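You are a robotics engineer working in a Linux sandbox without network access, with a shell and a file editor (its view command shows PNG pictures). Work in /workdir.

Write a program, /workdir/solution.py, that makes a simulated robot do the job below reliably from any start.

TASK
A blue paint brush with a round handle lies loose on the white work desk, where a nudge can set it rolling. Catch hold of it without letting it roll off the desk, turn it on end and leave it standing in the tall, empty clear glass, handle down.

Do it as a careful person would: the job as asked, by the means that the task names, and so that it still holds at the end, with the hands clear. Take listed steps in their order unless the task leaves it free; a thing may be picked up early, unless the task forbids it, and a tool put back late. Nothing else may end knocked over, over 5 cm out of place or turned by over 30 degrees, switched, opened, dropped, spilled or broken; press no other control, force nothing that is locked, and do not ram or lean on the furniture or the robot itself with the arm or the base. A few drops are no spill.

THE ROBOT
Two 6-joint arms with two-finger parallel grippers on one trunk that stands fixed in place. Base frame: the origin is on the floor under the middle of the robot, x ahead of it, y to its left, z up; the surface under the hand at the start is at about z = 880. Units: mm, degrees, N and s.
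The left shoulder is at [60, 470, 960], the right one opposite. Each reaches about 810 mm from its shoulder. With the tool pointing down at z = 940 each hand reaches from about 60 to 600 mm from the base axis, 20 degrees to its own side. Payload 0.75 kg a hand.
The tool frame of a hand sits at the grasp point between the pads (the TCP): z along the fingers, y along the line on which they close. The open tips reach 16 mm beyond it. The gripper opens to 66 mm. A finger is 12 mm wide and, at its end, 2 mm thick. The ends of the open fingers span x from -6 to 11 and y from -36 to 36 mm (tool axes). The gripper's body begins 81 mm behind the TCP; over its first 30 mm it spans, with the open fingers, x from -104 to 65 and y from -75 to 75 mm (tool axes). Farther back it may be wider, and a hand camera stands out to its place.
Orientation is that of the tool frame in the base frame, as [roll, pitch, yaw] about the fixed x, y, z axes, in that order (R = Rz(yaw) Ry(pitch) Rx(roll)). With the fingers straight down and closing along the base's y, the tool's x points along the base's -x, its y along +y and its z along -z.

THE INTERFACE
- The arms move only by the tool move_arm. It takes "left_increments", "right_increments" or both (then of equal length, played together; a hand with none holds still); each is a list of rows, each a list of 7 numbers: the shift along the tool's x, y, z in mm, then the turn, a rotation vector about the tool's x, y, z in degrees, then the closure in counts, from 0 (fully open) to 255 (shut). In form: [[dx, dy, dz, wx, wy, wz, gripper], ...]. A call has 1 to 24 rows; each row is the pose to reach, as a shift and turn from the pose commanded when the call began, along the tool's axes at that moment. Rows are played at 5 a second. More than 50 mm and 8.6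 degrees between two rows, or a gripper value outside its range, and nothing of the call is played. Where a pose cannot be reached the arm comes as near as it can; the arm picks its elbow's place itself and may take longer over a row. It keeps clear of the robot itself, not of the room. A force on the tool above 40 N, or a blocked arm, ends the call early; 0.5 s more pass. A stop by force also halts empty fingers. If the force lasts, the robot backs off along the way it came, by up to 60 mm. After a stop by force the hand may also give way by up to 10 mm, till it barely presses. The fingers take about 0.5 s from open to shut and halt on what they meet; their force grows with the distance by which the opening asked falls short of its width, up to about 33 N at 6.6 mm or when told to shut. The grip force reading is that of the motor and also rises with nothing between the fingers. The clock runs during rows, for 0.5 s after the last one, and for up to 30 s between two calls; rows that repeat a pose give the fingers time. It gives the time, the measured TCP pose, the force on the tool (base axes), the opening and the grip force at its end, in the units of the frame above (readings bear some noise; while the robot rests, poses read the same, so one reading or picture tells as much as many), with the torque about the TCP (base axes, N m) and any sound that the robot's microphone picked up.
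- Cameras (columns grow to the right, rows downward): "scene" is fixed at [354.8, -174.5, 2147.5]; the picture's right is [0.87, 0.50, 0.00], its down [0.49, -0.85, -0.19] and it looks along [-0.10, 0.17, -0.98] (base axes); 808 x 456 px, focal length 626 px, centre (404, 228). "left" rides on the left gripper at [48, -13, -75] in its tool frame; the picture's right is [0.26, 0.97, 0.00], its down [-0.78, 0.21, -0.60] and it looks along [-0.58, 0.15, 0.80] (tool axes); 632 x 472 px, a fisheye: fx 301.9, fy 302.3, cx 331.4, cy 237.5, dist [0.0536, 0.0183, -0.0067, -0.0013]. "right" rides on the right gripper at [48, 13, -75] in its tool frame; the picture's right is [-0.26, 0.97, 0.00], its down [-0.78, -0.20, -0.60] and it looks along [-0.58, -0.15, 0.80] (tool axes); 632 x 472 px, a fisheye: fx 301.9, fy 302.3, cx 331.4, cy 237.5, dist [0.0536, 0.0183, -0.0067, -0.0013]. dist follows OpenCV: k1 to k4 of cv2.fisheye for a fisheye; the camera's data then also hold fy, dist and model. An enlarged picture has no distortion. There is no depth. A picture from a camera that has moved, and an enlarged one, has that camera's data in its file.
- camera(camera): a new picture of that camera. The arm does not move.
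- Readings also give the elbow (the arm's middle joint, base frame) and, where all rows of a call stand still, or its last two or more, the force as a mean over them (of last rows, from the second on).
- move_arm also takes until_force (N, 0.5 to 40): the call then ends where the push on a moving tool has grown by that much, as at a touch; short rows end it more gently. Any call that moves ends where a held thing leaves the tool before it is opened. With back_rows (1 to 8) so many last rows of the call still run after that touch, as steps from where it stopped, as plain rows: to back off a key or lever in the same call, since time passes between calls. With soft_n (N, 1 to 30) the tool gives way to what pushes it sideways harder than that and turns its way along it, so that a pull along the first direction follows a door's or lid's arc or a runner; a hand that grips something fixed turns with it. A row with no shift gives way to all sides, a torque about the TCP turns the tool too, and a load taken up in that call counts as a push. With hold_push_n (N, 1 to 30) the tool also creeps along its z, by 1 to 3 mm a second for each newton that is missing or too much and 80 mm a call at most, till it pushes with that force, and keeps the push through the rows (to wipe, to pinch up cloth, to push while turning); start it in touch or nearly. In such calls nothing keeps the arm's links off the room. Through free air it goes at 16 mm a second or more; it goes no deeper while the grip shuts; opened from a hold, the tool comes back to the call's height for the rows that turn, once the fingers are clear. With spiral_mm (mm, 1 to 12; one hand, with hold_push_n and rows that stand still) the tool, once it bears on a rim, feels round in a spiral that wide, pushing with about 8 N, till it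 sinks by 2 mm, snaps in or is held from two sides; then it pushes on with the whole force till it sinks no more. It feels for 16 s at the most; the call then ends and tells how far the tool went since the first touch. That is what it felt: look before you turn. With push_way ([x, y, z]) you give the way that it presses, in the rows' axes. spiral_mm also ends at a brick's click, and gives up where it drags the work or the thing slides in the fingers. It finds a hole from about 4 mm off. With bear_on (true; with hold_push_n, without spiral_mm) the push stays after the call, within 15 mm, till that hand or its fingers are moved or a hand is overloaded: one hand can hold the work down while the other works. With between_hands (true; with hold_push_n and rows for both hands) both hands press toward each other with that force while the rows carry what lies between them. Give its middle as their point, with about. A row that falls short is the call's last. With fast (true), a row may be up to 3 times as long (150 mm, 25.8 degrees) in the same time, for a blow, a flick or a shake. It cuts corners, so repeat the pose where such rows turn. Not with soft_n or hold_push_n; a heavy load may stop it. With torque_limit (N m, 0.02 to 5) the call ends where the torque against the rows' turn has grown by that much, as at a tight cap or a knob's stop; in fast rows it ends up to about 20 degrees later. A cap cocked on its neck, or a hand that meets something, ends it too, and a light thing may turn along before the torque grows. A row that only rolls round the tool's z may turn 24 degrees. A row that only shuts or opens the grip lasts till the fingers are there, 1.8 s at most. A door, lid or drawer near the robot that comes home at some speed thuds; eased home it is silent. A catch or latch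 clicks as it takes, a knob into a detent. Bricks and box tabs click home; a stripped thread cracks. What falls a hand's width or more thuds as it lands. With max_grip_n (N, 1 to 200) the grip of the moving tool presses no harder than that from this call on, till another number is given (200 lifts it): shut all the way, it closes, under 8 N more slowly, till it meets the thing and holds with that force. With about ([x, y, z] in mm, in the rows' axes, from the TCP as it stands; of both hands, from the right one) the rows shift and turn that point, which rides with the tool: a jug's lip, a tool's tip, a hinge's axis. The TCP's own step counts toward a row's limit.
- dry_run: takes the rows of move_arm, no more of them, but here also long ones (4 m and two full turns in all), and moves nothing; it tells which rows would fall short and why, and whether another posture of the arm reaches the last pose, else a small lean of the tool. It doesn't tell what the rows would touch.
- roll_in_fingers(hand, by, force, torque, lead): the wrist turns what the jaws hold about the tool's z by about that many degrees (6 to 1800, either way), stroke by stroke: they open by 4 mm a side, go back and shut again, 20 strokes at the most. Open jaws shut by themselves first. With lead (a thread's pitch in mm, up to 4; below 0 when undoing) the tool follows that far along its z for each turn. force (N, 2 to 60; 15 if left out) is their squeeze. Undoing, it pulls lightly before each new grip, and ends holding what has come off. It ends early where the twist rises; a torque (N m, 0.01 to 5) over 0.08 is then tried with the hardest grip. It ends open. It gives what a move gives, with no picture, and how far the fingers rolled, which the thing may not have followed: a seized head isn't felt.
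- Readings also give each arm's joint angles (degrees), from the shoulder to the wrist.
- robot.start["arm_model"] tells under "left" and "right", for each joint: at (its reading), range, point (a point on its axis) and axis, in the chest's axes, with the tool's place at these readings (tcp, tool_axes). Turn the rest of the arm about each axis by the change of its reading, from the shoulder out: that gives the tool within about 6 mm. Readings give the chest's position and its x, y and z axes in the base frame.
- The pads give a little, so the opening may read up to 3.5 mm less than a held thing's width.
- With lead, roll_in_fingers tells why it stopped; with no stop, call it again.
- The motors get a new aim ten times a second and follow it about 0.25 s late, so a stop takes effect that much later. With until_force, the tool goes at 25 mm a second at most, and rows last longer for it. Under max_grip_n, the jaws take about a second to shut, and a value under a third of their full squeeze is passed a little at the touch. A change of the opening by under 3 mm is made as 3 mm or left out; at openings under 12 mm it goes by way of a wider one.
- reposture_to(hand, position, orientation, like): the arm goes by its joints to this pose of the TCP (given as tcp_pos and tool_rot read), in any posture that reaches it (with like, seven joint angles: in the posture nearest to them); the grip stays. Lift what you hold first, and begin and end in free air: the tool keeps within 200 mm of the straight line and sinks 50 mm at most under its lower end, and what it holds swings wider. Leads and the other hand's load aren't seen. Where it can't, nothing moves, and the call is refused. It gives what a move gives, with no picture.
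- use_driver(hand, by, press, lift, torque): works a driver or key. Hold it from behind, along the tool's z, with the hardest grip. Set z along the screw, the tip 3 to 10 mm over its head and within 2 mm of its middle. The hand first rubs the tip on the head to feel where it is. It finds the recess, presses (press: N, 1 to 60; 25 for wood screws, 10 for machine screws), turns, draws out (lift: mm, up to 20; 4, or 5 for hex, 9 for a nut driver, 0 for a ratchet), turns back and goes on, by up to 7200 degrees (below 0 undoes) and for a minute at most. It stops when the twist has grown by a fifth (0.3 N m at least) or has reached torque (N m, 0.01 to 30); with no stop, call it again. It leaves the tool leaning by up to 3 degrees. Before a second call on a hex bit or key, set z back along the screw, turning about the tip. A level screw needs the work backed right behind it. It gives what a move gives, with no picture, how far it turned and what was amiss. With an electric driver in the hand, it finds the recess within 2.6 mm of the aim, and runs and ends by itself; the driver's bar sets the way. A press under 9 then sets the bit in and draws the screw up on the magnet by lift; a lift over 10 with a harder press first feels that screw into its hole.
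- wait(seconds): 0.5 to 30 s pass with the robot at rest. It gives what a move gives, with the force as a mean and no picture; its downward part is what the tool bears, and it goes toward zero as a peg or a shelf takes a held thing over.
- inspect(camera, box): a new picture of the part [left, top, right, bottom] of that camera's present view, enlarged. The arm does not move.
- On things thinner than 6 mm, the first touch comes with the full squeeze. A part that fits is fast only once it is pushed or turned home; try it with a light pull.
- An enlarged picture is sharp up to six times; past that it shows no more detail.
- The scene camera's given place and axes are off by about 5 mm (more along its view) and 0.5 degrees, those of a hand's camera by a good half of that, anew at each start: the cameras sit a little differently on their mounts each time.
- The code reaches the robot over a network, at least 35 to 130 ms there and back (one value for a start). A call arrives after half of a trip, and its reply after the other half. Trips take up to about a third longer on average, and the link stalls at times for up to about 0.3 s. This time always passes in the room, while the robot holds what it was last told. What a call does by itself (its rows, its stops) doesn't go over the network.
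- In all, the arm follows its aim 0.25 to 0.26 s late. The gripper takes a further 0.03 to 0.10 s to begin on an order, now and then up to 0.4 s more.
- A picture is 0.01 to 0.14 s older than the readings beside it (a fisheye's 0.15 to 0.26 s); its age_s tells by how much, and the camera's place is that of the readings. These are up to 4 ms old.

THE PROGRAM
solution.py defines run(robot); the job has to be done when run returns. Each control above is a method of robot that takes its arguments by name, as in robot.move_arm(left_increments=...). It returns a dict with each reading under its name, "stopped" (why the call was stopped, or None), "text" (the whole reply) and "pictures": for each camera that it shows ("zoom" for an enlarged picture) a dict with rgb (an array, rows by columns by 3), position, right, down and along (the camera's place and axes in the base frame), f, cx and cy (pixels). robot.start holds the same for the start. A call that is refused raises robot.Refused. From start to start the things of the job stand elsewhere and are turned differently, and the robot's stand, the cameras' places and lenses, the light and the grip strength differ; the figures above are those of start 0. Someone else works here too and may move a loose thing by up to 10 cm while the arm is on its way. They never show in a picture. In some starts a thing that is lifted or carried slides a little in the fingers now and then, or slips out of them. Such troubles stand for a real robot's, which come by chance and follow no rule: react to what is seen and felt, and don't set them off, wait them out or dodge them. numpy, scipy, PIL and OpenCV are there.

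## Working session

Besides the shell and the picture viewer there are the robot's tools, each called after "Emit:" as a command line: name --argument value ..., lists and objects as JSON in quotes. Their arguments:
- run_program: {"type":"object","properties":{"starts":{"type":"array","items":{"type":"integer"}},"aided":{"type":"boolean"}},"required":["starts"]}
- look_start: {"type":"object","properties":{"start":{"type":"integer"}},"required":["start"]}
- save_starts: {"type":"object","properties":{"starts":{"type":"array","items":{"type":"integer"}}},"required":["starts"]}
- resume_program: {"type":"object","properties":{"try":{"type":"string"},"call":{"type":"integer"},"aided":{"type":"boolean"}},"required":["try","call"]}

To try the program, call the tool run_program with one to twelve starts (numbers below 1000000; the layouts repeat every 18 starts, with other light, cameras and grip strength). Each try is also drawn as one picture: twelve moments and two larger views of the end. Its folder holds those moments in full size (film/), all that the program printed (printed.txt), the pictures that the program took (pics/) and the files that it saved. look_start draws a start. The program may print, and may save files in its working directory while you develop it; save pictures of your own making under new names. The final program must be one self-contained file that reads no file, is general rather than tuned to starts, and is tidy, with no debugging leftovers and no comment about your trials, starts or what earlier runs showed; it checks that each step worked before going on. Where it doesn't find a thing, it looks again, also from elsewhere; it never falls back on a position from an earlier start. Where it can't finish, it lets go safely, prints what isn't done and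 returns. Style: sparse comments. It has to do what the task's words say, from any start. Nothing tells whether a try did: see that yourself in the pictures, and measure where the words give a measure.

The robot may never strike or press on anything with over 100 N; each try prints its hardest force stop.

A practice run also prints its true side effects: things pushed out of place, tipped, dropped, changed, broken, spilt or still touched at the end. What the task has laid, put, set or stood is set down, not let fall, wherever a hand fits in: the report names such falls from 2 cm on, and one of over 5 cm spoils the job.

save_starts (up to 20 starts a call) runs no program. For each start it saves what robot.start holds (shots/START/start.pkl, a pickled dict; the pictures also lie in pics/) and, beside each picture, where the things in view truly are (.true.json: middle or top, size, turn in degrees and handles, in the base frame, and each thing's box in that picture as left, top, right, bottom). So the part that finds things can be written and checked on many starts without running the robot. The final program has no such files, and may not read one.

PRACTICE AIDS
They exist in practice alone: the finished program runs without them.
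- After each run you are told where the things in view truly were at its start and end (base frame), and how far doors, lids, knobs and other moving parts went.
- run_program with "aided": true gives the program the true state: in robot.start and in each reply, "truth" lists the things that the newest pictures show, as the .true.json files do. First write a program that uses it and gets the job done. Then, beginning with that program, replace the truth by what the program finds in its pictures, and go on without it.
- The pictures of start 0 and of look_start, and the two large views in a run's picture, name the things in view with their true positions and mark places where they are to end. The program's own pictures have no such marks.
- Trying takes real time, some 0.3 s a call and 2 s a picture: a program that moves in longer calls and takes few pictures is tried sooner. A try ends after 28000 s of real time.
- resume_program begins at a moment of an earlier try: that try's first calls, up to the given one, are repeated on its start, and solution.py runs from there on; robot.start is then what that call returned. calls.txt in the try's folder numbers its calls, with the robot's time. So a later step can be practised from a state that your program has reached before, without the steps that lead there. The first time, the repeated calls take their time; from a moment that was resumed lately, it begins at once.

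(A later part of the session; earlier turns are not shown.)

Emit:
run_program --starts '[0]' --aided true

```text
start 0: the program ran to its end; ended at 22 s after 18 calls; force stops 0; side effects: none; picture: runs/002_start0/film.png
truly, at the start (base frame, mm): art brush middle [359.0, 204.0, 885.0], turned 66.0 degrees; jar of brushes top [376.0, -155.0, 894.0], turned -113.0 degrees; tall glass middle [376.0, -155.0, 955.0], turned -113.0 degrees; focal bead middle [500.0, 230.0, 891.0], turned -90.0 degrees; focal bead middle [500.0, 300.0, 891.0], turned -90.0 degrees; focal bead middle [520.0, 265.0, 891.0], turned -90.0 degrees; picked heart charm middle [532.0, -100.0, 887.0], turned -84.0 degrees; picked star charm middle [560.0, -100.0, 887.0], turned -90.0 degrees; cream sorting dish middle [560.0, -100.0, 891.0], turned -90.0 degrees; jewelry pliers middle [593.0, 217.0, 888.0], turned -70.0 degrees; pink pick dish middle [570.0, 60.0, 891.0], turned -90.0 degrees; picked bear charm middle [588.0, -100.0, 887.0], turned -90.0 degrees; wet resin bezel pendant middle [520.0, 400.0, 882.0], turned -70.0 degrees; badge kit middle [533.0, -270.0, 883.0], turned -90.0 degrees; cured resin bezel pendant middle [500.0, 465.0, 882.0], turned -105.0 degrees; felt buffing block middle [635.0, -200.0, 897.0], turned -85.0 degrees
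truly, at the end (base frame, mm): art brush middle [359.0, 204.0, 885.0], turned 66.0 degrees; jar of brushes top [376.0, -155.0, 894.0], turned -113.0 degrees; tall glass middle [376.0, -155.0, 955.0], turned -113.0 degrees; badge kit middle [533.0, -270.0, 883.0], turned -90.0 degrees; badge kit middle [531.0, -335.0, 883.0], turned -90.0 degrees; badge kit middle [523.0, -400.0, 883.0], turned -90.0 degrees; picked heart charm middle [532.0, -100.0, 887.0], turned -84.0 degrees; pink pick dish middle [570.0, 60.0, 891.0], turned -90.0 degrees; picked star charm middle [560.0, -100.0, 887.0], turned -90.0 degrees; cream sorting dish middle [560.0, -100.0, 891.0], turned -90.0 degrees; focal bead middle [500.0, 230.0, 891.0], turned -90.0 degrees; picked bear charm middle [588.0, -100.0, 887.0], turned -90.0 degrees; ordered wristlet middle [520.0, -583.0, 1021.0], turned 0.0 degrees; badge press lever middle [699.0, -387.0, 1128.0], turned to -0.0 degrees (shut 0.0, open 55.0); felt buffing block middle [635.0, -200.0, 897.0], turned -85.0 degrees; order stand middle [520.0, -530.0, 985.0], turned -90.0 degrees
truly, parts that move: badge press lever turns from 0 (shut) to 55 (open) degrees: -0 at the start, -0 to -0 on the way, -0 at the end; eyelet press lever turns from 0 (shut) to 55 (open) degrees: -0 at the start, -0 to -0 on the way, -0 at the end; letter stamping press letter dial turns from 0 (shut) to 300 (open) degrees: 0 at the start, 0 to 0 on the way, 0 at the end
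500.0, 465.0, 882.0], 'size': [32.0, 30.0, 5.0], 'yaw': -105.0, 'tilt': 0, 'foot_top_z': [880.0, 885.0]}, {'name': 'order stand', 'centre': [520.0, -530.0, 985.0], 'size': [176.0, 100.0, 211.0], 'yaw': -90.0, 'tilt': 0, 'foot_top_z': [880.0, 1091.0]}, {'name': 'wet resin bezel pendant', 'centre': [520.0, 400.0, 882.0], 'size': [32.0, 30.0, 5.0], 'yaw': -70.0, 'tilt': 0, 'foot_top_z': [880.0, 885.0]}, {'name': 'focal bead', 'centre': [500.0, 300.0, 891.0], 'size': [22.0, 22.0, 22.0], 'yaw': -90.0, 'tilt': 0, 'foot_top_z': [880.0, 902.0]}, {'name': 'badge kit', 'centre': [533.0, -270.0, 883.0], 'size': [42.0, 42.0, 6.0], 'yaw': -90.0, 'tilt': 0, 'foot_top_z': [880.0, 886.0]}, {'name': 'green finished dish', 'centre': [525.0, 570.0, 891.0], 'size': [115.0, 115.0, 22.0], 'yaw': -90.0, 'tilt': 0, 'foot_top_z': [880.0, 902.0]}, {'name': 'focal bead', 'centre': [520.0, 265.0, 891.0], 'size': [22.0, 22.0, 22.0], 'yaw': -90.0, 'tilt': 0, 'foot_top_z': [880.0, 902.0]}, {'name': 'focal bead', 'centre': [500.0, 230.0, 891.0], 'size': [22.0, 22.0, 22.0], 'yaw': -90.0, 'tilt': 0, 'foot_top_z': [880.0, 902.0]}, {'name': 'badge press lever', 'centre': [699.0, -387.0, 1128.0], 'handles': [[670.0, -387.0, 1170.0]], 'moves': 'turns', 'axis': [0.0, -1.0, 0.0], 'pivot': [770.0, -387.0, 1027.0], 'now': -0.0, 'shut_open': [0.0, 55.0]}, {'name': 'eyelet press lever', 'centre': [689.0, 613.0, 1125.0], 'handles': [[660.0, 613.0, 1167.0]], 'moves': 'turns', 'axis': [0.0, -1.0, 0.0], 'pivot': [760.0, 613.0, 1024.0], 'now': -0.0, 'shut_open': [0.0, 55.0]}], 'pictures': {}}
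left cmd [ 300.  300. 1180.] err [-1.3  2.6  1.6] rot [-0.5 -0.1  0.5] q [ 34.9  -8.7   0.   76.    0.3 112.4 -54.6] f [ -8.9   7.3 -11.3] gap 65.9 stop None t 10.9 []
left cmd [ 300.    0. 1180.] err [-1.7  2.4  5.8] rot [-0.2 -1.3 -0.1] q [  48.3    1.6    0.   102.4  105.3   43.8 -111.9] f [1.4 0.5 5.1] gap 8.5 stop None t 14.1 []
{'position': array([ 286.4,   75.5, 1136.6]), 'right': array([ 0.9705, -0.0028, -0.2413]), 'down': array([0.194 , 0.6035, 0.7734]), 'along': array([ 0.1435, -0.7974,  0.5862]), 'f': 466.9, 'cx': 353.6, 'cy': 444.1, 'age_s': 0.213, 'rgb': (632, 632, 3)}
right cmd [ 300. -250. 1180.] err [ -2.8  -3.9 -18.3] rot [ 0.4 -0.4 -0.5] q [   4.   -19.9    0.   129.8   91.9   85.9 -110.4] f [-1.7 -0.1  4.3] gap 65.9 stop None t 18.7 []
left cmd [ 300.    0. 1180.] err [-1.3  1.1  2.8] rot [-0.3 -0.5 -0. ] q [ 48.4   1.9   0.  102.7 106.2  43.8 -22.3] f [-2.1  1.9  0.3] gap 8.5 stop None t 22.0 []
```

```bash
cd /workdir; ls -R runs/002_start0 | head -60; cut -c1-400 runs/002_start0/printed.txt | head -90; cat runs/002_start0/calls.txt | cut -c1-200
```

```text
runs/002_start0:
calls.txt
film
film.png
log.pkl
pics
printed.txt
solution.py

runs/002_start0/film:
00_0s.png
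01_5s.png
02_5s.png
03_7s.png
04_14s.png
05_14s.png
06_14s.png
07_14s.png
08_22s.png
09_22s.png
10_22s.png
11_22s.png

runs/002_start0/pics:
000_left.json
000_left.png
000_right.json
000_right.png
000_scene.json
000_scene.png
006_scene.json
006_scene.png
007_zoom.json
007_zoom.png
008_zoom.json
008_zoom.png
013_left.json
013_left.png
014_scene.json
014_scene.png
015_zoom.json
015_zoom.png
017_right.json
017_right.png
020_scene.json
020_scene.png
021_right.json
021_right.png
left cmd [ 303.4  183.1 1180.7] err [-2.3  1.8  0.6] rot [-0.4 -0.1 -0.1] q [ 49.7   8.5   0.   55.2   0.2 116.   49.6] f [ -9.7  11.4 -13.1] gap 65.9 stop None t 1.2 []
time_s: 1.2
left_tcp_pos: [301.1, 184.9, 1181.3]
left_tool_rot: [-179.6, 0.1, 179.9]
left_ft_force: [-9.7, 11.4, -13.1]
left_moment: [-0.15, -0.25, 0.01]
left_finger_gap: 65.9
left_grasp_force: 0.0
left_joint angles: [49.7, 8.5, 0.0, 55.2, 0.2, 116.0, 49.6]
left_elbow: [126.7, 391.1, 1247.9]
right_tcp_pos: [280.1, -75.7, 1079.7]
right_tool_rot: [-179.4, -0.3, 180.0]
right_ft_force: [-1.4, -2.0, -2.1]
right_moment: [0.26, -0.07, 0.01]
right_finger_gap: 65.9
right_grasp_force: 0.1
right_joint angles: [60.8, 20.4, 0.0, 58.3, 0.0, 102.1, 60.8]
right_elbow: [137.9, -330.0, 1220.9]
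left joints allow a turn about the tool's z of: [220.0, -120.0]
chest position: [-0.1, -0.2, 959.9]
chest axes: [[1.0, 0.0, 0.0], [0.0, 1.0, 0.0], [0.0, 0.0, 1.0]]
dict_keys(['stopped', 'text', 'time_s', 'left_tcp_pos', 'left_tool_rot', 'left_ft_force', 'left_moment', 'left_finger_gap', 'left_grasp_force', 'left_joint angles', 'left_elbow', 'right_tcp_pos', 'right_tool_rot', 'right_ft_force', 'right_moment', 'right_finger_gap', 'right_grasp_force', 'right_joint angles', 'right_elbow', "left joints allow a turn about the tool's z of", 'chest position', 'chest
right cmd [ 280.1  -75.6 1179.7] err [ -1.5  -2.4 -15.4] rot [ 0.4 -0.3  0.1] q [ 6.090e+01  3.090e+01  0.000e+00  2.290e+01 -1.000e-01  1.258e+02
  6.070e+01] f [-11.1 -18.9 -15.5] gap 65.9 stop None t 2.4 []
right cmd [ 280. -400. 1180.] err [  4.   -1.3 -22. ] rot [0.6 0.2 0.1] q [ 16.6 -20.6   0.   91.9   0.6 108.7  16.6] f [12.3  2.8  8.5] gap 65.9 stop None t 5.0 []
left cmd [ 280.  430. 1180.] err [ 4.1 -1.5 -2.2] rot [-0.6  0.5 -0.1] q [  9.9 -20.2   0.   87.5   0.7 113.1  10. ] f [10.8 -1.3  8.7] gap 65.9 stop None t 7.3 []
taken
dict_keys(['stopped', 'text', 'taken', 'truth', 'pictures'])
5.07 times; it has an f, cx and cy of its own
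{'position': array([ 354.8, -174.5, 2147.5]), 'right': array([0.8651, 0.5016, 0.    ]), 'down': array([ 0.4922, -0.8489, -0.1926]), 'along': array([-0.0966,  0.1666, -0.9813]), 'f': 3173.9, 'cx': -82.4, 'cy': 395.2, 'age_s': 0.086, 'rgb': (456, 808, 3)}
{'position': array([ 354.8, -174.5, 2147.5]), 'right': array([0.8651, 0.5016, 0.    ]), 'down': array([ 0.4922, -0.8489, -0.1926]), 'along': array([-0.0966,  0.1666, -0.9813]), 'f': 4080.7, 'cx': 299.8, 'cy': -534.2, 'age_s': 0.072, 'rgb': (456, 808, 3)}
{'stopped': None, 'text': 'left hand would fall short: row 1, 2 (row 1: joint 5 at its end (1 is at the shoulder); short by 168.0 mm and 0.0 degrees; no clear posture reaches the last pose from here)', 'left hand would fall short': 'row 1, 2 (row 1: joint 5 at its end (1 is at the shoulder); short by 168.0 mm and 0.0 degrees; no clear posture reaches the last pose from here)', 'truth': [{'name': '
left cmd [ 300.  300. 1180.] err [-1.3  2.6  1.6] rot [-0.5 -0.1  0.5] q [ 34.9  -8.7   0.   76.    0.3 112.4 -54.6] f [ -8.9   7.3 -11.3] gap 65.9 stop None t 10.9 []
left cmd [ 300.    0. 1180.] err [-1.7  2.4  5.8] rot [-0.2 -1.3 -0.1] q [  48.3    1.6    0.   102.4  105.3   43.8 -111.9] f [1.4 0.5 5.1] gap 8.5 stop None t 14.1 []
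{'position': array([ 286.4,   75.5, 1136.6]), 'right': array([ 0.9705, -0.0028, -0.2413]), 'down': array([0.194 , 0.6035, 0.7734]), 'along': array([ 0.1435, -0.7974,  0.5862]), 'f': 466.9, 'cx': 353.6, 'cy': 444.1, 'age_s': 0.213, 'rgb': (632, 632, 3)}
right cmd [ 300. -250. 1180.] err [ -2.8  -3.9 -18.3] rot [ 0.4 -0.4 -0.5] q [   4.   -19.9    0.   129.8   91.9   85.9 -110.4] f [-1.7 -0.1  4.3] gap 65.9 stop None t 18.7 []
left cmd [ 300.    0. 1180.] err [-1.3  1.1  2.8] rot [-0.3 -0.5 -0. ] q [ 48.4   1.9   0.  102.7 106.2  43.8 -22.3] f [-2.1  1.9  0.3] gap 8.5 stop None t 22.0 []
1 1.2 s move_arm
2 2.4 s move_arm
3 5.0 s move_arm
4 7.3 s move_arm
5 7.4 s camera
6 7.5 s inspect
7 7.6 s inspect
8 7.7 s dry_run
9 10.9 s move_arm
10 14.1 s move_arm
11 14.2 s camera
12 14.3 s camera
13 14.5 s inspect
14 18.7 s move_arm
15 18.8 s camera
16 22.0 s move_arm
17 22.1 s camera
18 22.2 s camera
```

View /workdir/runs/002_start0/film.png

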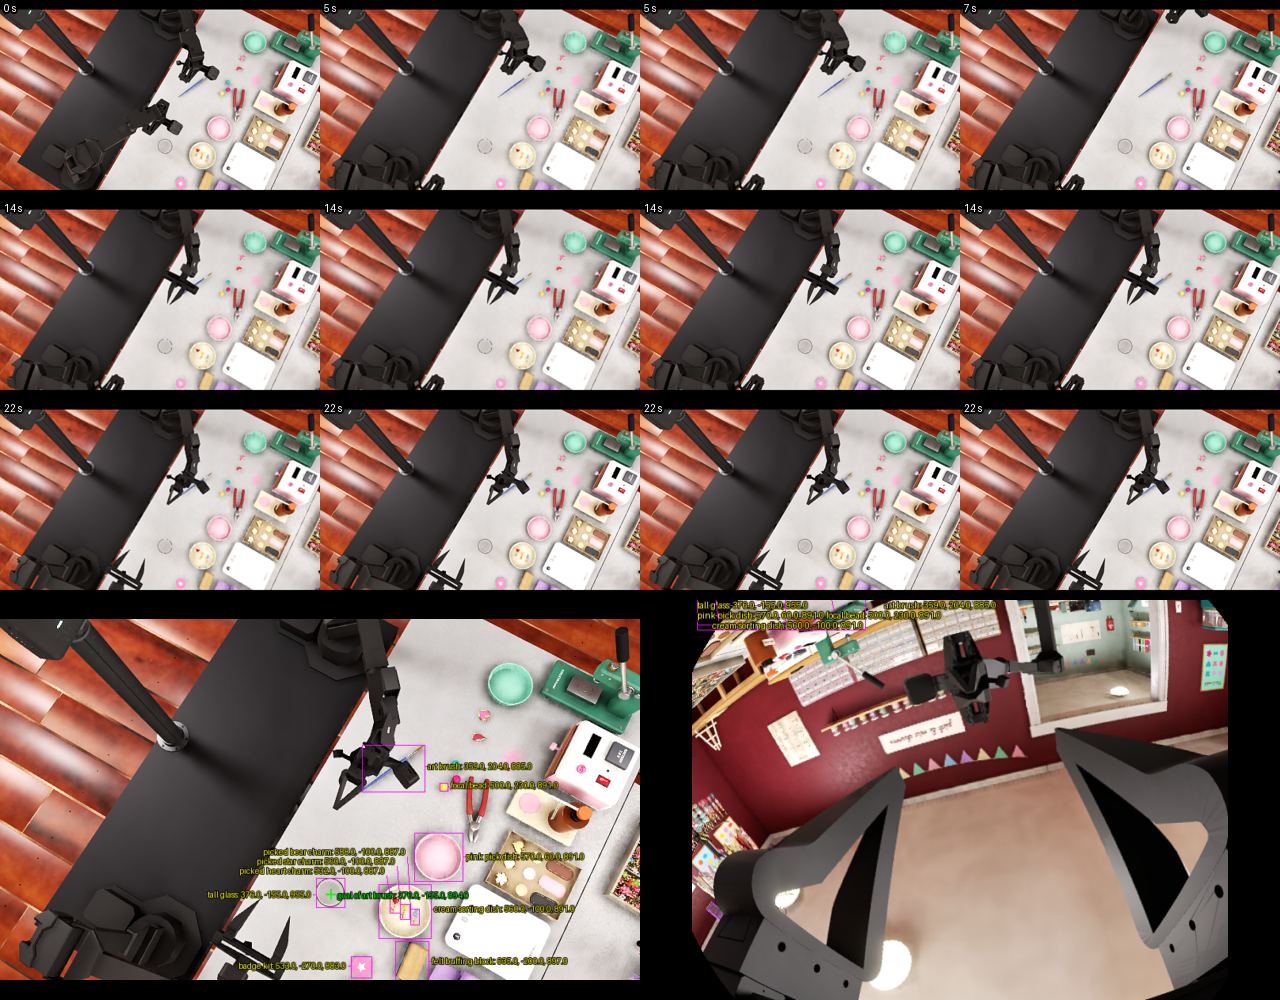

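```bash
cd /workdir; cat > dev/mont.py <<'EOF'
import sys
from PIL import Image, ImageDraw
def mont(files,out,cols=2,scale=1.0,label=True):
    ims=[Image.open(f).convert('RGB') for f in files]
    ims=[i.resize((int(i.width*scale),int(i.height*scale)),Image.LANCZOS) for i in ims]
    w=max(i.width for i in ims);h=max(i.height for i in ims)
    W=Image.new('RGB',(w*cols,h*((len(ims)+cols-1)//cols)))
    for k,(i,f) in enumerate(zip(ims,files)):
        if label: ImageDraw.Draw(i).text((3,3),f[-32:],fill=(0,255,0))
        W.paste(i,((k%cols)*w,(k//cols)*h))
    W.save(out)
if __name__=='__main__':
    mont(sys.argv[4:],sys.argv[1],int(sys.argv[2]),float(sys.argv[3]))
EOF
P=runs/002_start0/pics; python3 dev/mont.py pics/a.png 2 0.9 $P/007_zoom.png $P/008_zoom.png $P/013_left.png $P/017_right.png
```

```text
(no output)
```

View /workdir/pics/a.png

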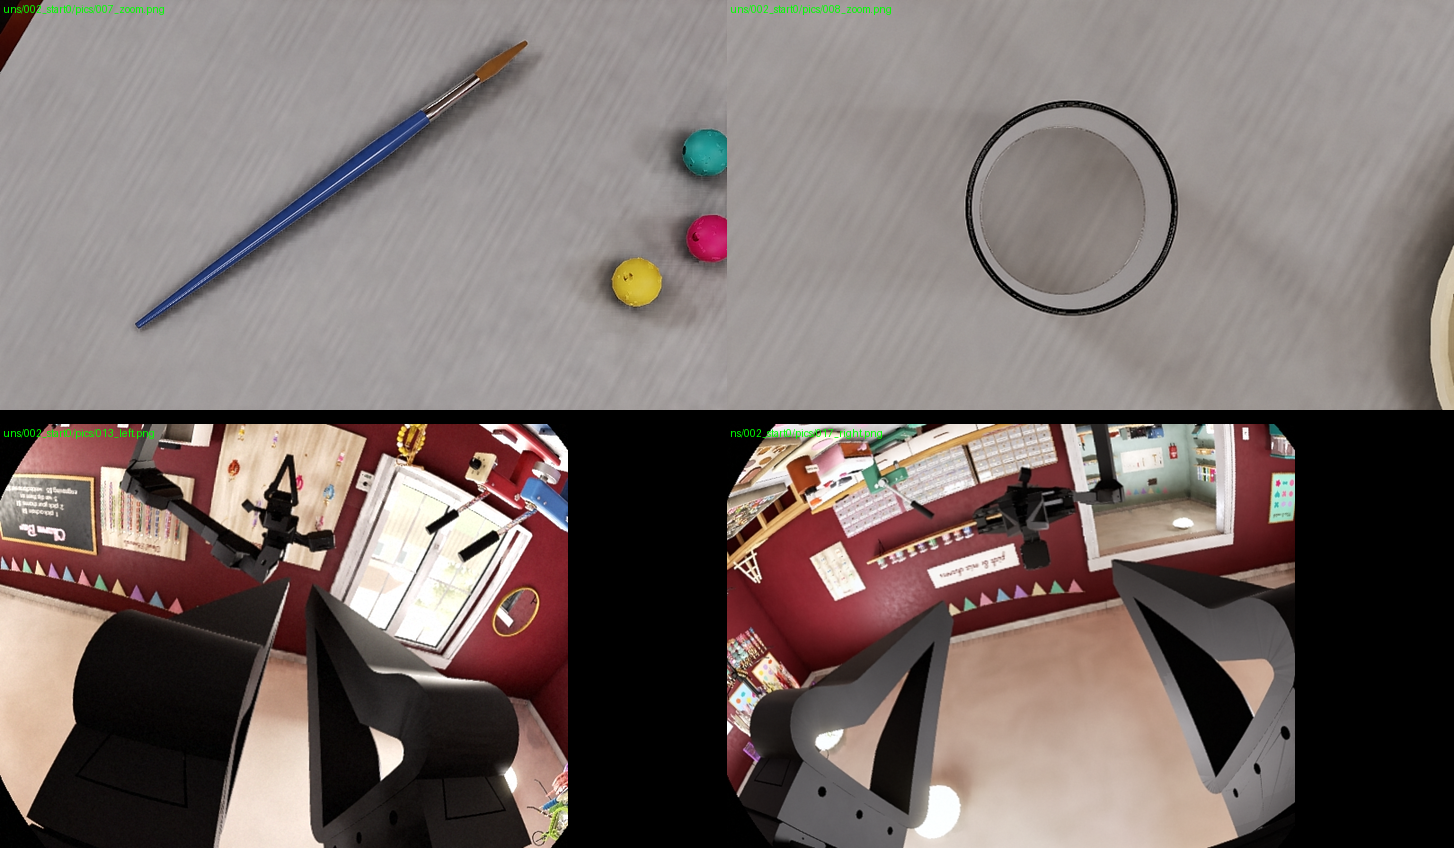

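```bash
cd /workdir; cat > dev/base.py <<'EOF'
import numpy as np, cv2, pickle, time
from scipy.spatial.transform import Rotation as Rot
np.set_printoptions(suppress=True,precision=2,linewidth=200)
UP=np.array([0,0,1.])
def rpy(a): return Rot.from_euler('xyz', a, degrees=True).as_matrix()
def unit(v):
    v=np.asarray(v,float); return v/np.linalg.norm(v)
def frame(z,x):
    z=unit(z); x=unit(np.asarray(x,float)-z*np.dot(x,z)); return np.column_stack([x,np.cross(z,x),z])
def turn(axis,deg): return Rot.from_rotvec(unit(axis)*np.radians(deg)).as_matrix()
def heading(deg): return np.array([np.cos(np.radians(deg)),np.sin(np.radians(deg)),0])
def azimuth(v): return np.degrees(np.arctan2(v[1],v[0]))
X,Y,Z=np.eye(3)
class Arm:
    def __init__(s, robot, side):
        s.robot=robot; s.side=side; s.grip=0
        m=robot.start['arm_model'][side]; P=np.array(m['point'])
        s.sh=P[1]+robot.start['chest position']
        s.l1=np.linalg.norm(P[3]-P[1]); s.l2=np.linalg.norm(P[5]-P[3]); s.l3=np.linalg.norm(m['tcp']-P[5])
        s.sign=np.array([1,1,1,1,1,1.]) if side=='right' else np.array([-1,1,1,-1,1,-1.])
        s.read(robot.start)
    def read(s,r):
        s.p=np.array(r[s.side+'_tcp_pos'],float); s.R=rpy(r[s.side+'_tool_rot']); s.q=np.delete(r[s.side+'_joint angles'],2)*s.sign; s.f=np.array(r[s.side+'_ft_force']); s.gap=r[s.side+'_finger_gap']; s.last=r
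    def fk(s,q):
        A=turn(Z,q[0]); el=s.sh+A@turn(Y,q[1]+11.31)@Z*s.l1
        F=A@turn(Y,q[1]+q[2]-90); w=el+F@X*s.l2
        R=F@turn(X,q[3])@turn(Y,q[4])@turn(X,q[5])@turn(Y,90)
        return w+R[:,2]*s.l3,R
    def ik(s,p,R):
        w=p-R[:,2]*s.l3-s.sh; D=np.linalg.norm(w)
        if D>s.l1+s.l2-1: return None
        el=np.degrees(np.arcsin(w[2]/D))
        a=np.degrees(np.arccos((s.l1**2+D*D-s.l2**2)/(2*s.l1*D))); b=np.degrees(np.arccos((s.l2**2+D*D-s.l1**2)/(2*s.l2*D)))
        q1=azimuth(w); q2=90-el-a-11.31; q4=90-q2-(el-b)
        M=(turn(Z,q1)@turn(Y,q2+q4-90)).T@R@turn(Y,-90)
        return np.array([q1,q2,q4,*Rot.from_matrix(M).as_euler('XYX',degrees=True)])
    def play(s,poses,base,**kw):
        p0,R0=base
        for i in range(0,len(poses),24):
            ch=poses[i:i+24]
            rows=[[float(v) for v in (*(R0.T@(a-p0)),*Rot.from_matrix(R0.T@b).as_rotvec(degrees=True),s.grip)] for a,b in ch]
            r=s.robot.move_arm(**{s.side+'_increments':rows},**kw)
            p0,R0=ch[-1]; s.read(r)
        print(s.side,'cmd',p0.round(1),'err',(s.p-p0).round(1),'rot',Rot.from_matrix(s.R@R0.T).as_rotvec(degrees=True).round(1),'q',s.q,'f',s.f,'gap',s.gap,r[s.side+'_grasp_force'],'stop',r['stopped'],'t',r['time_s'])
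        return r
    def go(s,p,R=None,grip=None,step=30,tn=7,hold=0,**kw):
        p=np.array(p,float); R=s.R if R is None else R
        if grip is not None: s.grip=grip
        rv=Rot.from_matrix(s.R.T@R).as_rotvec()
        n=int(max(1,np.ceil(np.linalg.norm(p-s.p)/step),np.ceil(np.degrees(np.linalg.norm(rv))/tn)))
        poses=[(s.p+(p-s.p)*k/n, s.R@Rot.from_rotvec(rv*k/n).as_matrix()) for k in range(1,n+1)]
        return s.play(poses+poses[-1:]*hold,(s.p,s.R),**kw)
    def swing(s,p,R,**kw):
        q=s.ik(np.array(p,float),R); print('  swing to',q)
        for n in range(1,200):
            poses=[s.fk(s.q+(q-s.q)*k/n) for k in range(n+1)]
            if all(np.linalg.norm(a[0]-b[0])<35 and Rot.from_matrix(a[1].T@b[1]).magnitude()<np.radians(7) for a,b in zip(poses,poses[1:])): break
        return s.play(poses[1:],poses[0],**kw)
def thing(r,name):
    for t in r.get('truth',[]):
        if t['name']==name: return t
CAMT={'left':(np.array([48,-13,-75.]),unit([-0.58,0.15,0.80])),'right':(np.array([48,13,-75.]),unit([-0.58,-0.15,0.80]))}
def aim(side,target,az,elev,dist):
    pos,al=CAMT[side]
    d=heading(az)*np.cos(np.radians(elev))-Z*np.sin(np.radians(elev))
    R=frame(d,-Z)@frame(al,X).T
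    return np.array(target)-d*dist-R@pos,R
EOF
cat dev/base.py > solution.py; cat >> solution.py <<'EOF'

def run(robot):
    L=Arm(robot,'left'); Rr=Arm(robot,'right')
    log=[]
    def cam(c,tag):
        r=robot.camera(camera=c); log.append((tag,c,r,L.p,L.R,Rr.p,Rr.R,L.gap)); b=thing(r,'art brush'); print('   pic',len(log),tag,c,b); return r
    b=thing(robot.start,'art brush'); g=np.array(thing(robot.start,'tall glass')['centre']); g[2]=1030
    print(L.fk(L.q)[0]-L.p,Rr.fk(Rr.q)[0]-Rr.p,L.ik(L.p,L.R)-L.q,Rr.ik(Rr.p,Rr.R)-Rr.q)
    D=frame([0,0,-1],[-1,0,0])
    L.go(L.p+[0,0,40]); Rr.go(Rr.p+[0,0,40])
    Rr.go([280,-400,1130],D)
    u=heading(b['yaw']); c=np.array(b['centre'])+u*(152-112.5)
    th=20
    R=frame(-Z*np.cos(np.radians(th))-u*np.sin(np.radians(th)),-u)
    tip=lambda h: np.array([c[0],c[1],880+h])-R[:,2]*13
    L.swing(tip(150),R); cam('left','h150')
    L.go(tip(80),R,grip=110); cam('left','h80')
    L.go(tip(30),R); cam('left','h30')
    L.go(tip(15),R); cam('left','h15')
    r=L.go(tip(-15),R,step=3,until_force=6); print(r['text'])
    print(L.p,L.p+L.R@[-6,0,16]); cam('left','touch')
    r=L.go(L.p,L.R,grip=255,hold=6,max_grip_n=20); cam('left','shut'); cam('scene','shut')
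    L.go(L.p+[0,0,10],step=5); cam('scene','up10')
    L.go(L.p+[0,0,100]); cam('left','up'); cam('scene','up')
    L.go(L.p+[0,0,120])
    az=azimuth(g-L.sh)-20
    def ins(h,tau,back=0):
        a=heading(az); dn=-Z*np.cos(np.radians(tau))+a*np.sin(np.radians(tau))
        pit=np.radians(th-tau)
        R=frame(a*np.cos(pit)-Z*np.sin(pit),dn)
        return g+Z*h-a*back-dn*152-R[:,2]*11,R
    L.swing(*ins(40,12,80)); cam('scene','pre')
    L.go(*ins(25,12)); cam('scene','over'); cam('left','over')
    az2=azimuth(g-Rr.sh)
    for a,e,d in [(az2,45,300),(az2+40,45,300),(az2+70,35,300),(az2-30,45,280),(az2,15,280)]:
        Rr.swing(*aim('right',g+Z*50,a,e,d)); cam('right',f'obs{a:.0f}_{e}')
        r=robot.inspect(camera='right',box=[230,130,430,340]); log.append(('zoom','right',r,L.p,L.R,Rr.p,Rr.R,L.gap))
    pickle.dump(log,open('log.pkl','wb'))
EOF
```

```text
(no output)
```

Emit:
run_program --starts '[0]' --aided true

```text
start 0: the program crashed; ended at 34 s after 34 calls; force stops 0; side effects: none; picture: runs/003_start0/film.png
truly, at the start (base frame, mm): art brush middle [359.0, 204.0, 885.0], turned 66.0 degrees; jar of brushes top [376.0, -155.0, 894.0], turned -113.0 degrees; tall glass middle [376.0, -155.0, 955.0], turned -113.0 degrees; focal bead middle [500.0, 230.0, 891.0], turned -90.0 degrees; focal bead middle [500.0, 300.0, 891.0], turned -90.0 degrees; focal bead middle [520.0, 265.0, 891.0], turned -90.0 degrees; picked heart charm middle [532.0, -100.0, 887.0], turned -84.0 degrees; picked star charm middle [560.0, -100.0, 887.0], turned -90.0 degrees; cream sorting dish middle [560.0, -100.0, 891.0], turned -90.0 degrees; jewelry pliers middle [593.0, 217.0, 888.0], turned -70.0 degrees; pink pick dish middle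 [570.0, 60.0, 891.0], turned -90.0 degrees; picked bear charm middle [588.0, -100.0, 887.0], turned -90.0 degrees; wet resin bezel pendant middle [520.0, 400.0, 882.0], turned -70.0 degrees; badge kit middle [533.0, -270.0, 883.0], turned -90.0 degrees; cured resin bezel pendant middle [500.0, 465.0, 882.0], turned -105.0 degrees; felt buffing block middle [635.0, -200.0, 897.0], turned -85.0 degrees
truly, at the end (base frame, mm): art brush middle [277.0, 187.0, 885.0], turned 80.0 degrees; jar of brushes top [376.0, -155.0, 894.0], turned -113.0 degrees; tall glass middle [376.0, -155.0, 955.0], turned -113.0 degrees; picked heart charm middle [532.0, -100.0, 887.0], turned -84.0 degrees; picked star charm middle [560.0, -100.0, 887.0], turned -90.0 degrees; cream sorting dish middle [560.0, -100.0, 891.0], turned -90.0 degrees; picked bear charm middle [588.0, -100.0, 887.0], turned -90.0 degrees; badge press lever middle [699.0, -387.0, 1128.0], turned to -0.0 degrees (shut 0.0, open 55.0); badge kit middle [533.0, -270.0, 883.0], turned -90.0 degrees; badge kit middle [531.0, -335.0, 883.0], turned -90.0 degrees; ordered wristlet middle [520.0, -583.0, 1021.0], turned 0.0 degrees; badge kit middle [523.0, -400.0, 883.0], turned -90.0 degrees; pink pick dish middle [570.0, 60.0, 891.0], turned -90.0 degrees; felt buffing block middle [635.0, -200.0, 897.0], turned -85.0 degrees; order stand middle [520.0, -530.0, 985.0], turned -90.0 degrees; badge press ram middle [710.0, -355.0, 992.0], slid to -0.0 (shut 0.0, open 48.0)
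truly, parts that move: badge press lever turns from 0 (shut) to 55 (open) degrees: -0 at the start, -0 to -0 on the way, -0 at the end; badge press ram slides from 0 (shut) to 48 (open) mm: -0 at the start, -0 to -0 on the way, -0 at the end; resin doser plunger slides from 0 (shut) to 12 (open) mm: -0 at the start, -0 to -0 on the way, -0 at the end; bead scale tare button slides from 0 (shut) to 2 (open) mm: -0 at the start, -0 to -0 on the way, -0 at the end; letter stamping press letter dial turns from 0 (shut) to 300 (open) degrees: 0 at the start, 0 to 0 on the way, 0 at the end
87.0, 885.0], 'size': [225.0, 9.0, 10.0], 'yaw': 80.0, 'tilt': 18, 'foot_top_z': [879.0, 891.0]}
left cmd [ 375.1  247.1 1114.8] err [-3.5  1.9  4.1] rot [-0.2 -0.9  0. ] q [-25.1   4.6  75.4 -20.2 100.3 -95. ] f [-4.5  1.8 -7.1] gap 0.0 18.7 stop None t 21.0
  swing to [-47.82  10.58  78.6  -75.26  36.32  77.55]
left cmd [ 361.4  -33.4 1220.2] err [-1.1  3.3 10.8] rot [-0.  -1.  -0.1] q [-47.7  10.1  77.4 -73.3  36.9  76. ] f [-4.6  8.1 -1.5] gap 0.0 18.7 stop None t 28.5
   pic 11 pre scene {'name': 'art brush', 'centre': [277.0, 187.0, 885.0], 'size': [225.0, 9.0, 10.0], 'yaw': 80.0, 'tilt': 18, 'foot_top_z': [879.0, 891.0]}
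left cmd [ 370.9 -112.8 1205.2] err [-0.8  2.  -6.7] rot [0.2 0.2 0.1] q [-53.4  24.9  61.3 -67.8  32.   68.8] f [-10.5  15.8  -5.3] gap 0.0 18.1 stop None t 29.8
   pic 12 over scene {'name': 'art brush', 'centre': [277.0, 187.0, 885.0], 'size': [225.0, 9.0, 10.0], 'yaw': 80.0, 'tilt': 18, 'foot_top_z': [879.0, 891.0]}
   pic 13 over left {'name': 'art brush', 'centre': [277.0, 187.0, 885.0], 'size': [225.0, 9.0, 10.0], 'yaw': 80.0, 'tilt': 18, 'foot_top_z': [879.0, 891.0]}
  swing to [ 37.14 -10.18  69.54  12.76 112.13  -2.96]
right cmd [ 267.5 -261.7 1225. ] err [-1.5 -1.7 -1.5] rot [-0.4 -0.2 -0.8] q [ 37.4 -10.7  70.4  12.1 111.8  -2.3] f [ -8.9  -7.9 -17.3] gap 65.9 0.1 stop None t 32.2
   pic 14 obs45_45 right {'name': 'art brush', 'centre': [277.0, 187.0, 885.0], 'size': [225.0, 9.0, 10.0], 'yaw': 80.0, 'tilt': 18, 'foot_top_z': [879.0, 891.0]}
  swing to [ 20.9   10.92  43.26  17.25 130.08 -54.24]
right cmd [ 361.5 -306.5 1225. ] err [-21.8  17.2   1.1] rot [-0.7 -0.2 -9. ] q [ 24.9   5.8  50.2  16.4 125.4 -42.6] f [-15.9  -6.  -19.8] gap 65.9 0.0 stop None t 34.1
   pic 16 obs85_45 right {'name': 'art brush', 'centre': [277.0, 187.0, 885.0], 'size': [225.0, 9.0, 10.0], 'yaw': 80.0, 'tilt': 18, 'foot_top_z': [879.0, 891.0]}
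  swing to None
Traceback (most recent call last):
  File "solution.py", line 103, in run
    Rr.swing(*aim('right',g+Z*50,a,e,d)); cam('right',f'obs{a:.0f}_{e}')
    ~~~~~~~~^^^^^^^^^^^^^^^^^^^^^^^^^^^^
  File "solution.py", line 56, in swing
    poses=[s.fk(s.q+(q-s.q)*k/n) for k in range(n+1)]
                     ~^~~~
TypeError: unsupported operand type(s) for -: 'NoneType' and 'float'
```

```bash
cd /workdir; grep -v '^\(left\|right\|chest\)_' runs/003_start0/printed.txt | cut -c1-250 | head -45; ls runs/003_start0/pics/*.png | xargs -n1 basename | tr '\n' ' '
```

```text
[ 0.09 -0.53 -0.12] [ 0.29 -0.07  0.29] [-0.01 -0.11  0.11  0.09 -0.03 -0.1 ] [ 0.05 -0.06  0.15 -0.03 -0.12  0.04]
left cmd [ 303.4  183.1 1120.7] err [-1.8  1.9  0.7] rot [-0.4 -0.2  0. ] q [-49.7   4.3  72.9  -0.1 103.  -49.6] f [ -9.   10.9 -10. ] gap 65.9 0.0 stop None t 1.0
right cmd [ 280.1  -75.6 1119.7] err [-1.3 -2.4  4.3] rot [ 0.3 -0.2  0.1] q [ 60.9  22.9  45.6   0.  111.9  60.7] f [-11.8 -21.2 -16.7] gap 65.9 0.1 stop None t 2.2
right cmd [ 280. -400. 1130.] err [ 5.   1.3 -3.9] rot [ 0.3  0.4 -0.1] q [ 17.2 -21.7  99.2   0.4 102.8  17.4] f [11.3  4.4  7.8] gap 65.9 0.0 stop None t 5.0
  swing to [-25.34   4.33  90.37 -20.07  85.13 -89.65]
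left cmd [ 376.9  244.1 1042.2] err [ 0.7 -1.   5.5] rot [ 0.1 -0.3 -0.6] q [-25.5   4.5  89.  -19.9  86.1 -89.6] f [ 2.  -1.3  6.1] gap 65.9 0.1 stop None t 7.8
   pic 1 h150 left {'name': 'art brush', 'centre': [359.0, 204.0, 885.0], 'size': [225.0, 9.0, 10.0], 'yaw': 66.0, 'tilt': 0, 'foot_top_z': [880.0, 890.0]}
left cmd [376.9 244.1 972.2] err [-0.7 -1.2 -0.7] rot [-0.3  0.   0.3] q [-25.5   6.9 101.  -21.3  72.6 -85.2] f [ 0.9 -1.1  5.8] gap 38.1 0.0 stop None t 9.1
   pic 2 h80 left {'name': 'art brush', 'centre': [359.0, 204.0, 885.0], 'size': [225.0, 9.0, 10.0], 'yaw': 66.0, 'tilt': 0, 'foot_top_z': [880.0, 890.0]}
left cmd [376.9 244.1 922.2] err [ 0.7 -0.4  2.1] rot [0.  0.1 0.4] q [-25.4  10.5 105.7 -22.2  65.1 -82. ] f [ 0.2 -1.3  5.4] gap 38.1 0.0 stop None t 10.2
   pic 3 h30 left {'name': 'art brush', 'centre': [304.0, 192.0, 885.0], 'size': [225.0, 9.0, 10.0], 'yaw': 73.0, 'tilt': 43, 'foot_top_z': [877.0, 892.0]}
left cmd [376.9 244.1 907.2] err [1.5 0.5 0.6] rot [ 0.2 -0.4 -0.2] q [-25.3  11.8 107.2 -22.5  62.2 -80.2] f [ 1.4 -0.9  6.3] gap 38.1 0.0 stop None t 11.2
   pic 4 h15 left {'name': 'art brush', 'centre': [277.0, 187.0, 885.0], 'size': [225.0, 9.0, 10.0], 'yaw': 80.0, 'tilt': 18, 'foot_top_z': [879.0, 891.0]}
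left cmd [376.9 244.1 877.2] err [-0.3  1.7 16.9] rot [-0.5  0.  -0. ] q [-24.9  12.9 108.8 -23.9  60.  -78.4] f [-1.7  0.7 -0.9] gap 38.1 0.0 stop stopped in row 7 (left hand): the force on the tool changed by as much as was asked; the commanded pos
time_s: 13.3
left joints allow a turn about the tool's z of: [250.0, -90.0]
chest position: [-0.1, -0.2, 959.9]
chest axes: [[1.0, 0.0, 0.0001], [0.0, 1.0, 0.0], [-0.0001, 0.0, 1.0]]
stopped in row 7 (left hand): the force on the tool changed by as much as was asked; the commanded pose now lies on the row's line, as far along as the tool got
[376.6 245.8 894.1] [376.66 245.79 877.01]
   pic 5 touch left {'name': 'art brush', 'centre': [277.0, 187.0, 885.0], 'size': [225.0, 9.0, 10.0], 'yaw': 80.0, 'tilt': 18, 'foot_top_z': [879.0, 891.0]}
left cmd [376.6 245.8 894.1] err [-0.8  1.5  0.6] rot [0.8 0.6 0.1] q [-25.   12.9 108.5 -23.1  60.9 -79.4] f [-7.1  2.8 -1.6] gap 0.0 18.4 stop None t 16.6
   pic 6 shut left {'name': 'art brush', 'centre': [277.0, 187.0, 885.0], 'size': [225.0, 9.0, 10.0], 'yaw': 80.0, 'tilt': 18, 'foot_top_z': [879.0, 891.0]}
   pic 7 shut scene {'name': 'art brush', 'centre': [277.0, 187.0, 885.0], 'size': [225.0, 9.0, 10.0], 'yaw': 80.0, 'tilt': 18, 'foot_top_z': [879.0, 891.0]}
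left cmd [375.8 247.3 904.7] err [-2.   0.5 -7.1] rot [0.4 0.9 0. ] q [-25.   12.9 108.  -22.9  62.3 -80.1] f [-2.6  1.1 -6.6] gap 0.0 18.7 stop None t 17.8
   pic 8 up10 scene {'name': 'art brush', 'centre': [277.0, 187.0, 885.0], 'size': [225.0, 9.0, 10.0], 'yaw': 80.0, 'tilt': 18, 'foot_top_z': [879.0, 891.0]}
left cmd [373.8 247.8 997.6] err [ 1.3 -0.7 -2.8] rot [0.2 0.4 0. ] q [-25.    6.6  96.7 -20.5  79.1 -87.1] f [ 1.1 -0.1 -7.7] gap 0.0 18.5 stop None t 19.4
   pic 9 up left {'name': 'art brush', 'centre': [277.0, 187.0, 885.0], 'size': [225.0, 9.0, 10.0], 'yaw': 80.0, 'tilt': 18, 'foot_top_z': [879.0, 891.0]}
   pic 10 up scene {'name': 'art brush', 'centre': [277.0, 187.0, 885.0], 'size': [225.0, 9.0, 10.0], 'yaw': 80.0, 'tilt': 18, 'foot_top_z': [879.0, 891.0]}
left cmd [ 375.1  247.1 1114.8] err [-3.5  1.9  4.1] rot [-0.2 -0.9  0. ] q [-25.1   4.6  75.4 -20.2 100.3 -95. ] f [-4.5  1.8 -7.1] gap 0.0 18.7 stop None t 21.0
  swing to [-47.82  10.58  78.6  -75.26  36.32  77.55]
left cmd [ 361.4  -33.4 1220.2] err [-1.1  3.3 10.8] rot [-0.  -1.  -0.1] q [-47.7  10.1  77.4 -73.3  36.9  76. ] f [-4.6  8.1 -1.5] gap 0.0 18.7 stop None t 28.5
   pic 11 pre scene {'name': 'art brush', 'centre': [277.0, 187.0, 885.0], 'size': [225.0, 9.0, 10.0], 'yaw': 80.0, 'tilt': 18, 'foot_top_z': [879.0, 891.0]}
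left cmd [ 370.9 -112.8 1205.2] err [-0.8  2.  -6.7] rot [0.2 0.2 0.1] q [-53.4  24.9  61.3 -67.8  32.   68.8] f [-10.5  15.8  -5.3] gap 0.0 18.1 stop None t 29.8
   pic 12 over scene {'name': 'art brush', 'centre': [277.0, 187.0, 885.0], 'size': [225.0, 9.0, 10.0], 'yaw': 80.0, 'tilt': 18, 'foot_top_z': [879.0, 891.0]}
   pic 13 over left {'name': 'art brush', 'centre': [277.0, 187.0, 885.0], 'size': [225.0, 9.0, 10.0], 'yaw': 80.0, 'tilt': 18, 'foot_top_z': [879.0, 891.0]}
  swing to [ 37.14 -10.18  69.54  12.76 112.13  -2.96]
right cmd [ 267.5 -261.7 1225. ] err [-1.5 -1.7 -1.5] rot [-0.4 -0.2 -0.8] q [ 37.4 -10.7  70.4  12.1 111.8  -2.3] f [ -8.9  -7.9 -17.3] gap 65.9 0.1 stop None t 32.2
   pic 14 obs45_45 right {'name': 'art brush', 'centre': [277.0, 187.0, 885.0], 'size': [225.0, 9.0, 10.0], 'yaw': 80.0, 'tilt': 18, 'foot_top_z': [879.0, 891.0]}
  swing to [ 20.9   10.92  43.26  17.25 130.08 -54.24]
right cmd [ 361.5 -306.5 1225. ] err [-21.8  17.2   1.1] rot [-0.7 -0.2 -9. ] q [ 24.9   5.8  50.2  16.4 125.4 -42.6] f [-15.9  -6.  -19.8] gap 65.9 0.0 stop None t 34.1
   pic 16 obs85_45 right {'name': 'art brush', 'centre': [277.0, 187.0, 885.0], 'size': [225.0, 9.0, 10.0], 'yaw': 80.0, 'tilt': 18, 'foot_top_z': [879.0, 891.0]}
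  swing to None
Traceback (most recent call last):
000_left.png 000_right.png 000_scene.png 006_left.png 008_left.png 010_left.png 012_left.png 015_left.png 017_left.png 018_scene.png 020_scene.png 022_left.png 023_scene.png 028_scene.png 030_scene.png 031_left.png 033_right.png 034_zoom.png 036_right.png 037_zoom.png 
```

```bash
cd /workdir; P=runs/003_start0/pics; python3 dev/mont.py pics/a.png 3 0.8 $P/006_left.png $P/008_left.png $P/010_left.png $P/015_left.png $P/033_right.png $P/034_zoom.png  $P/036_right.png $P/037_zoom.png $P/030_scene.png
```

```text
(no output)
```

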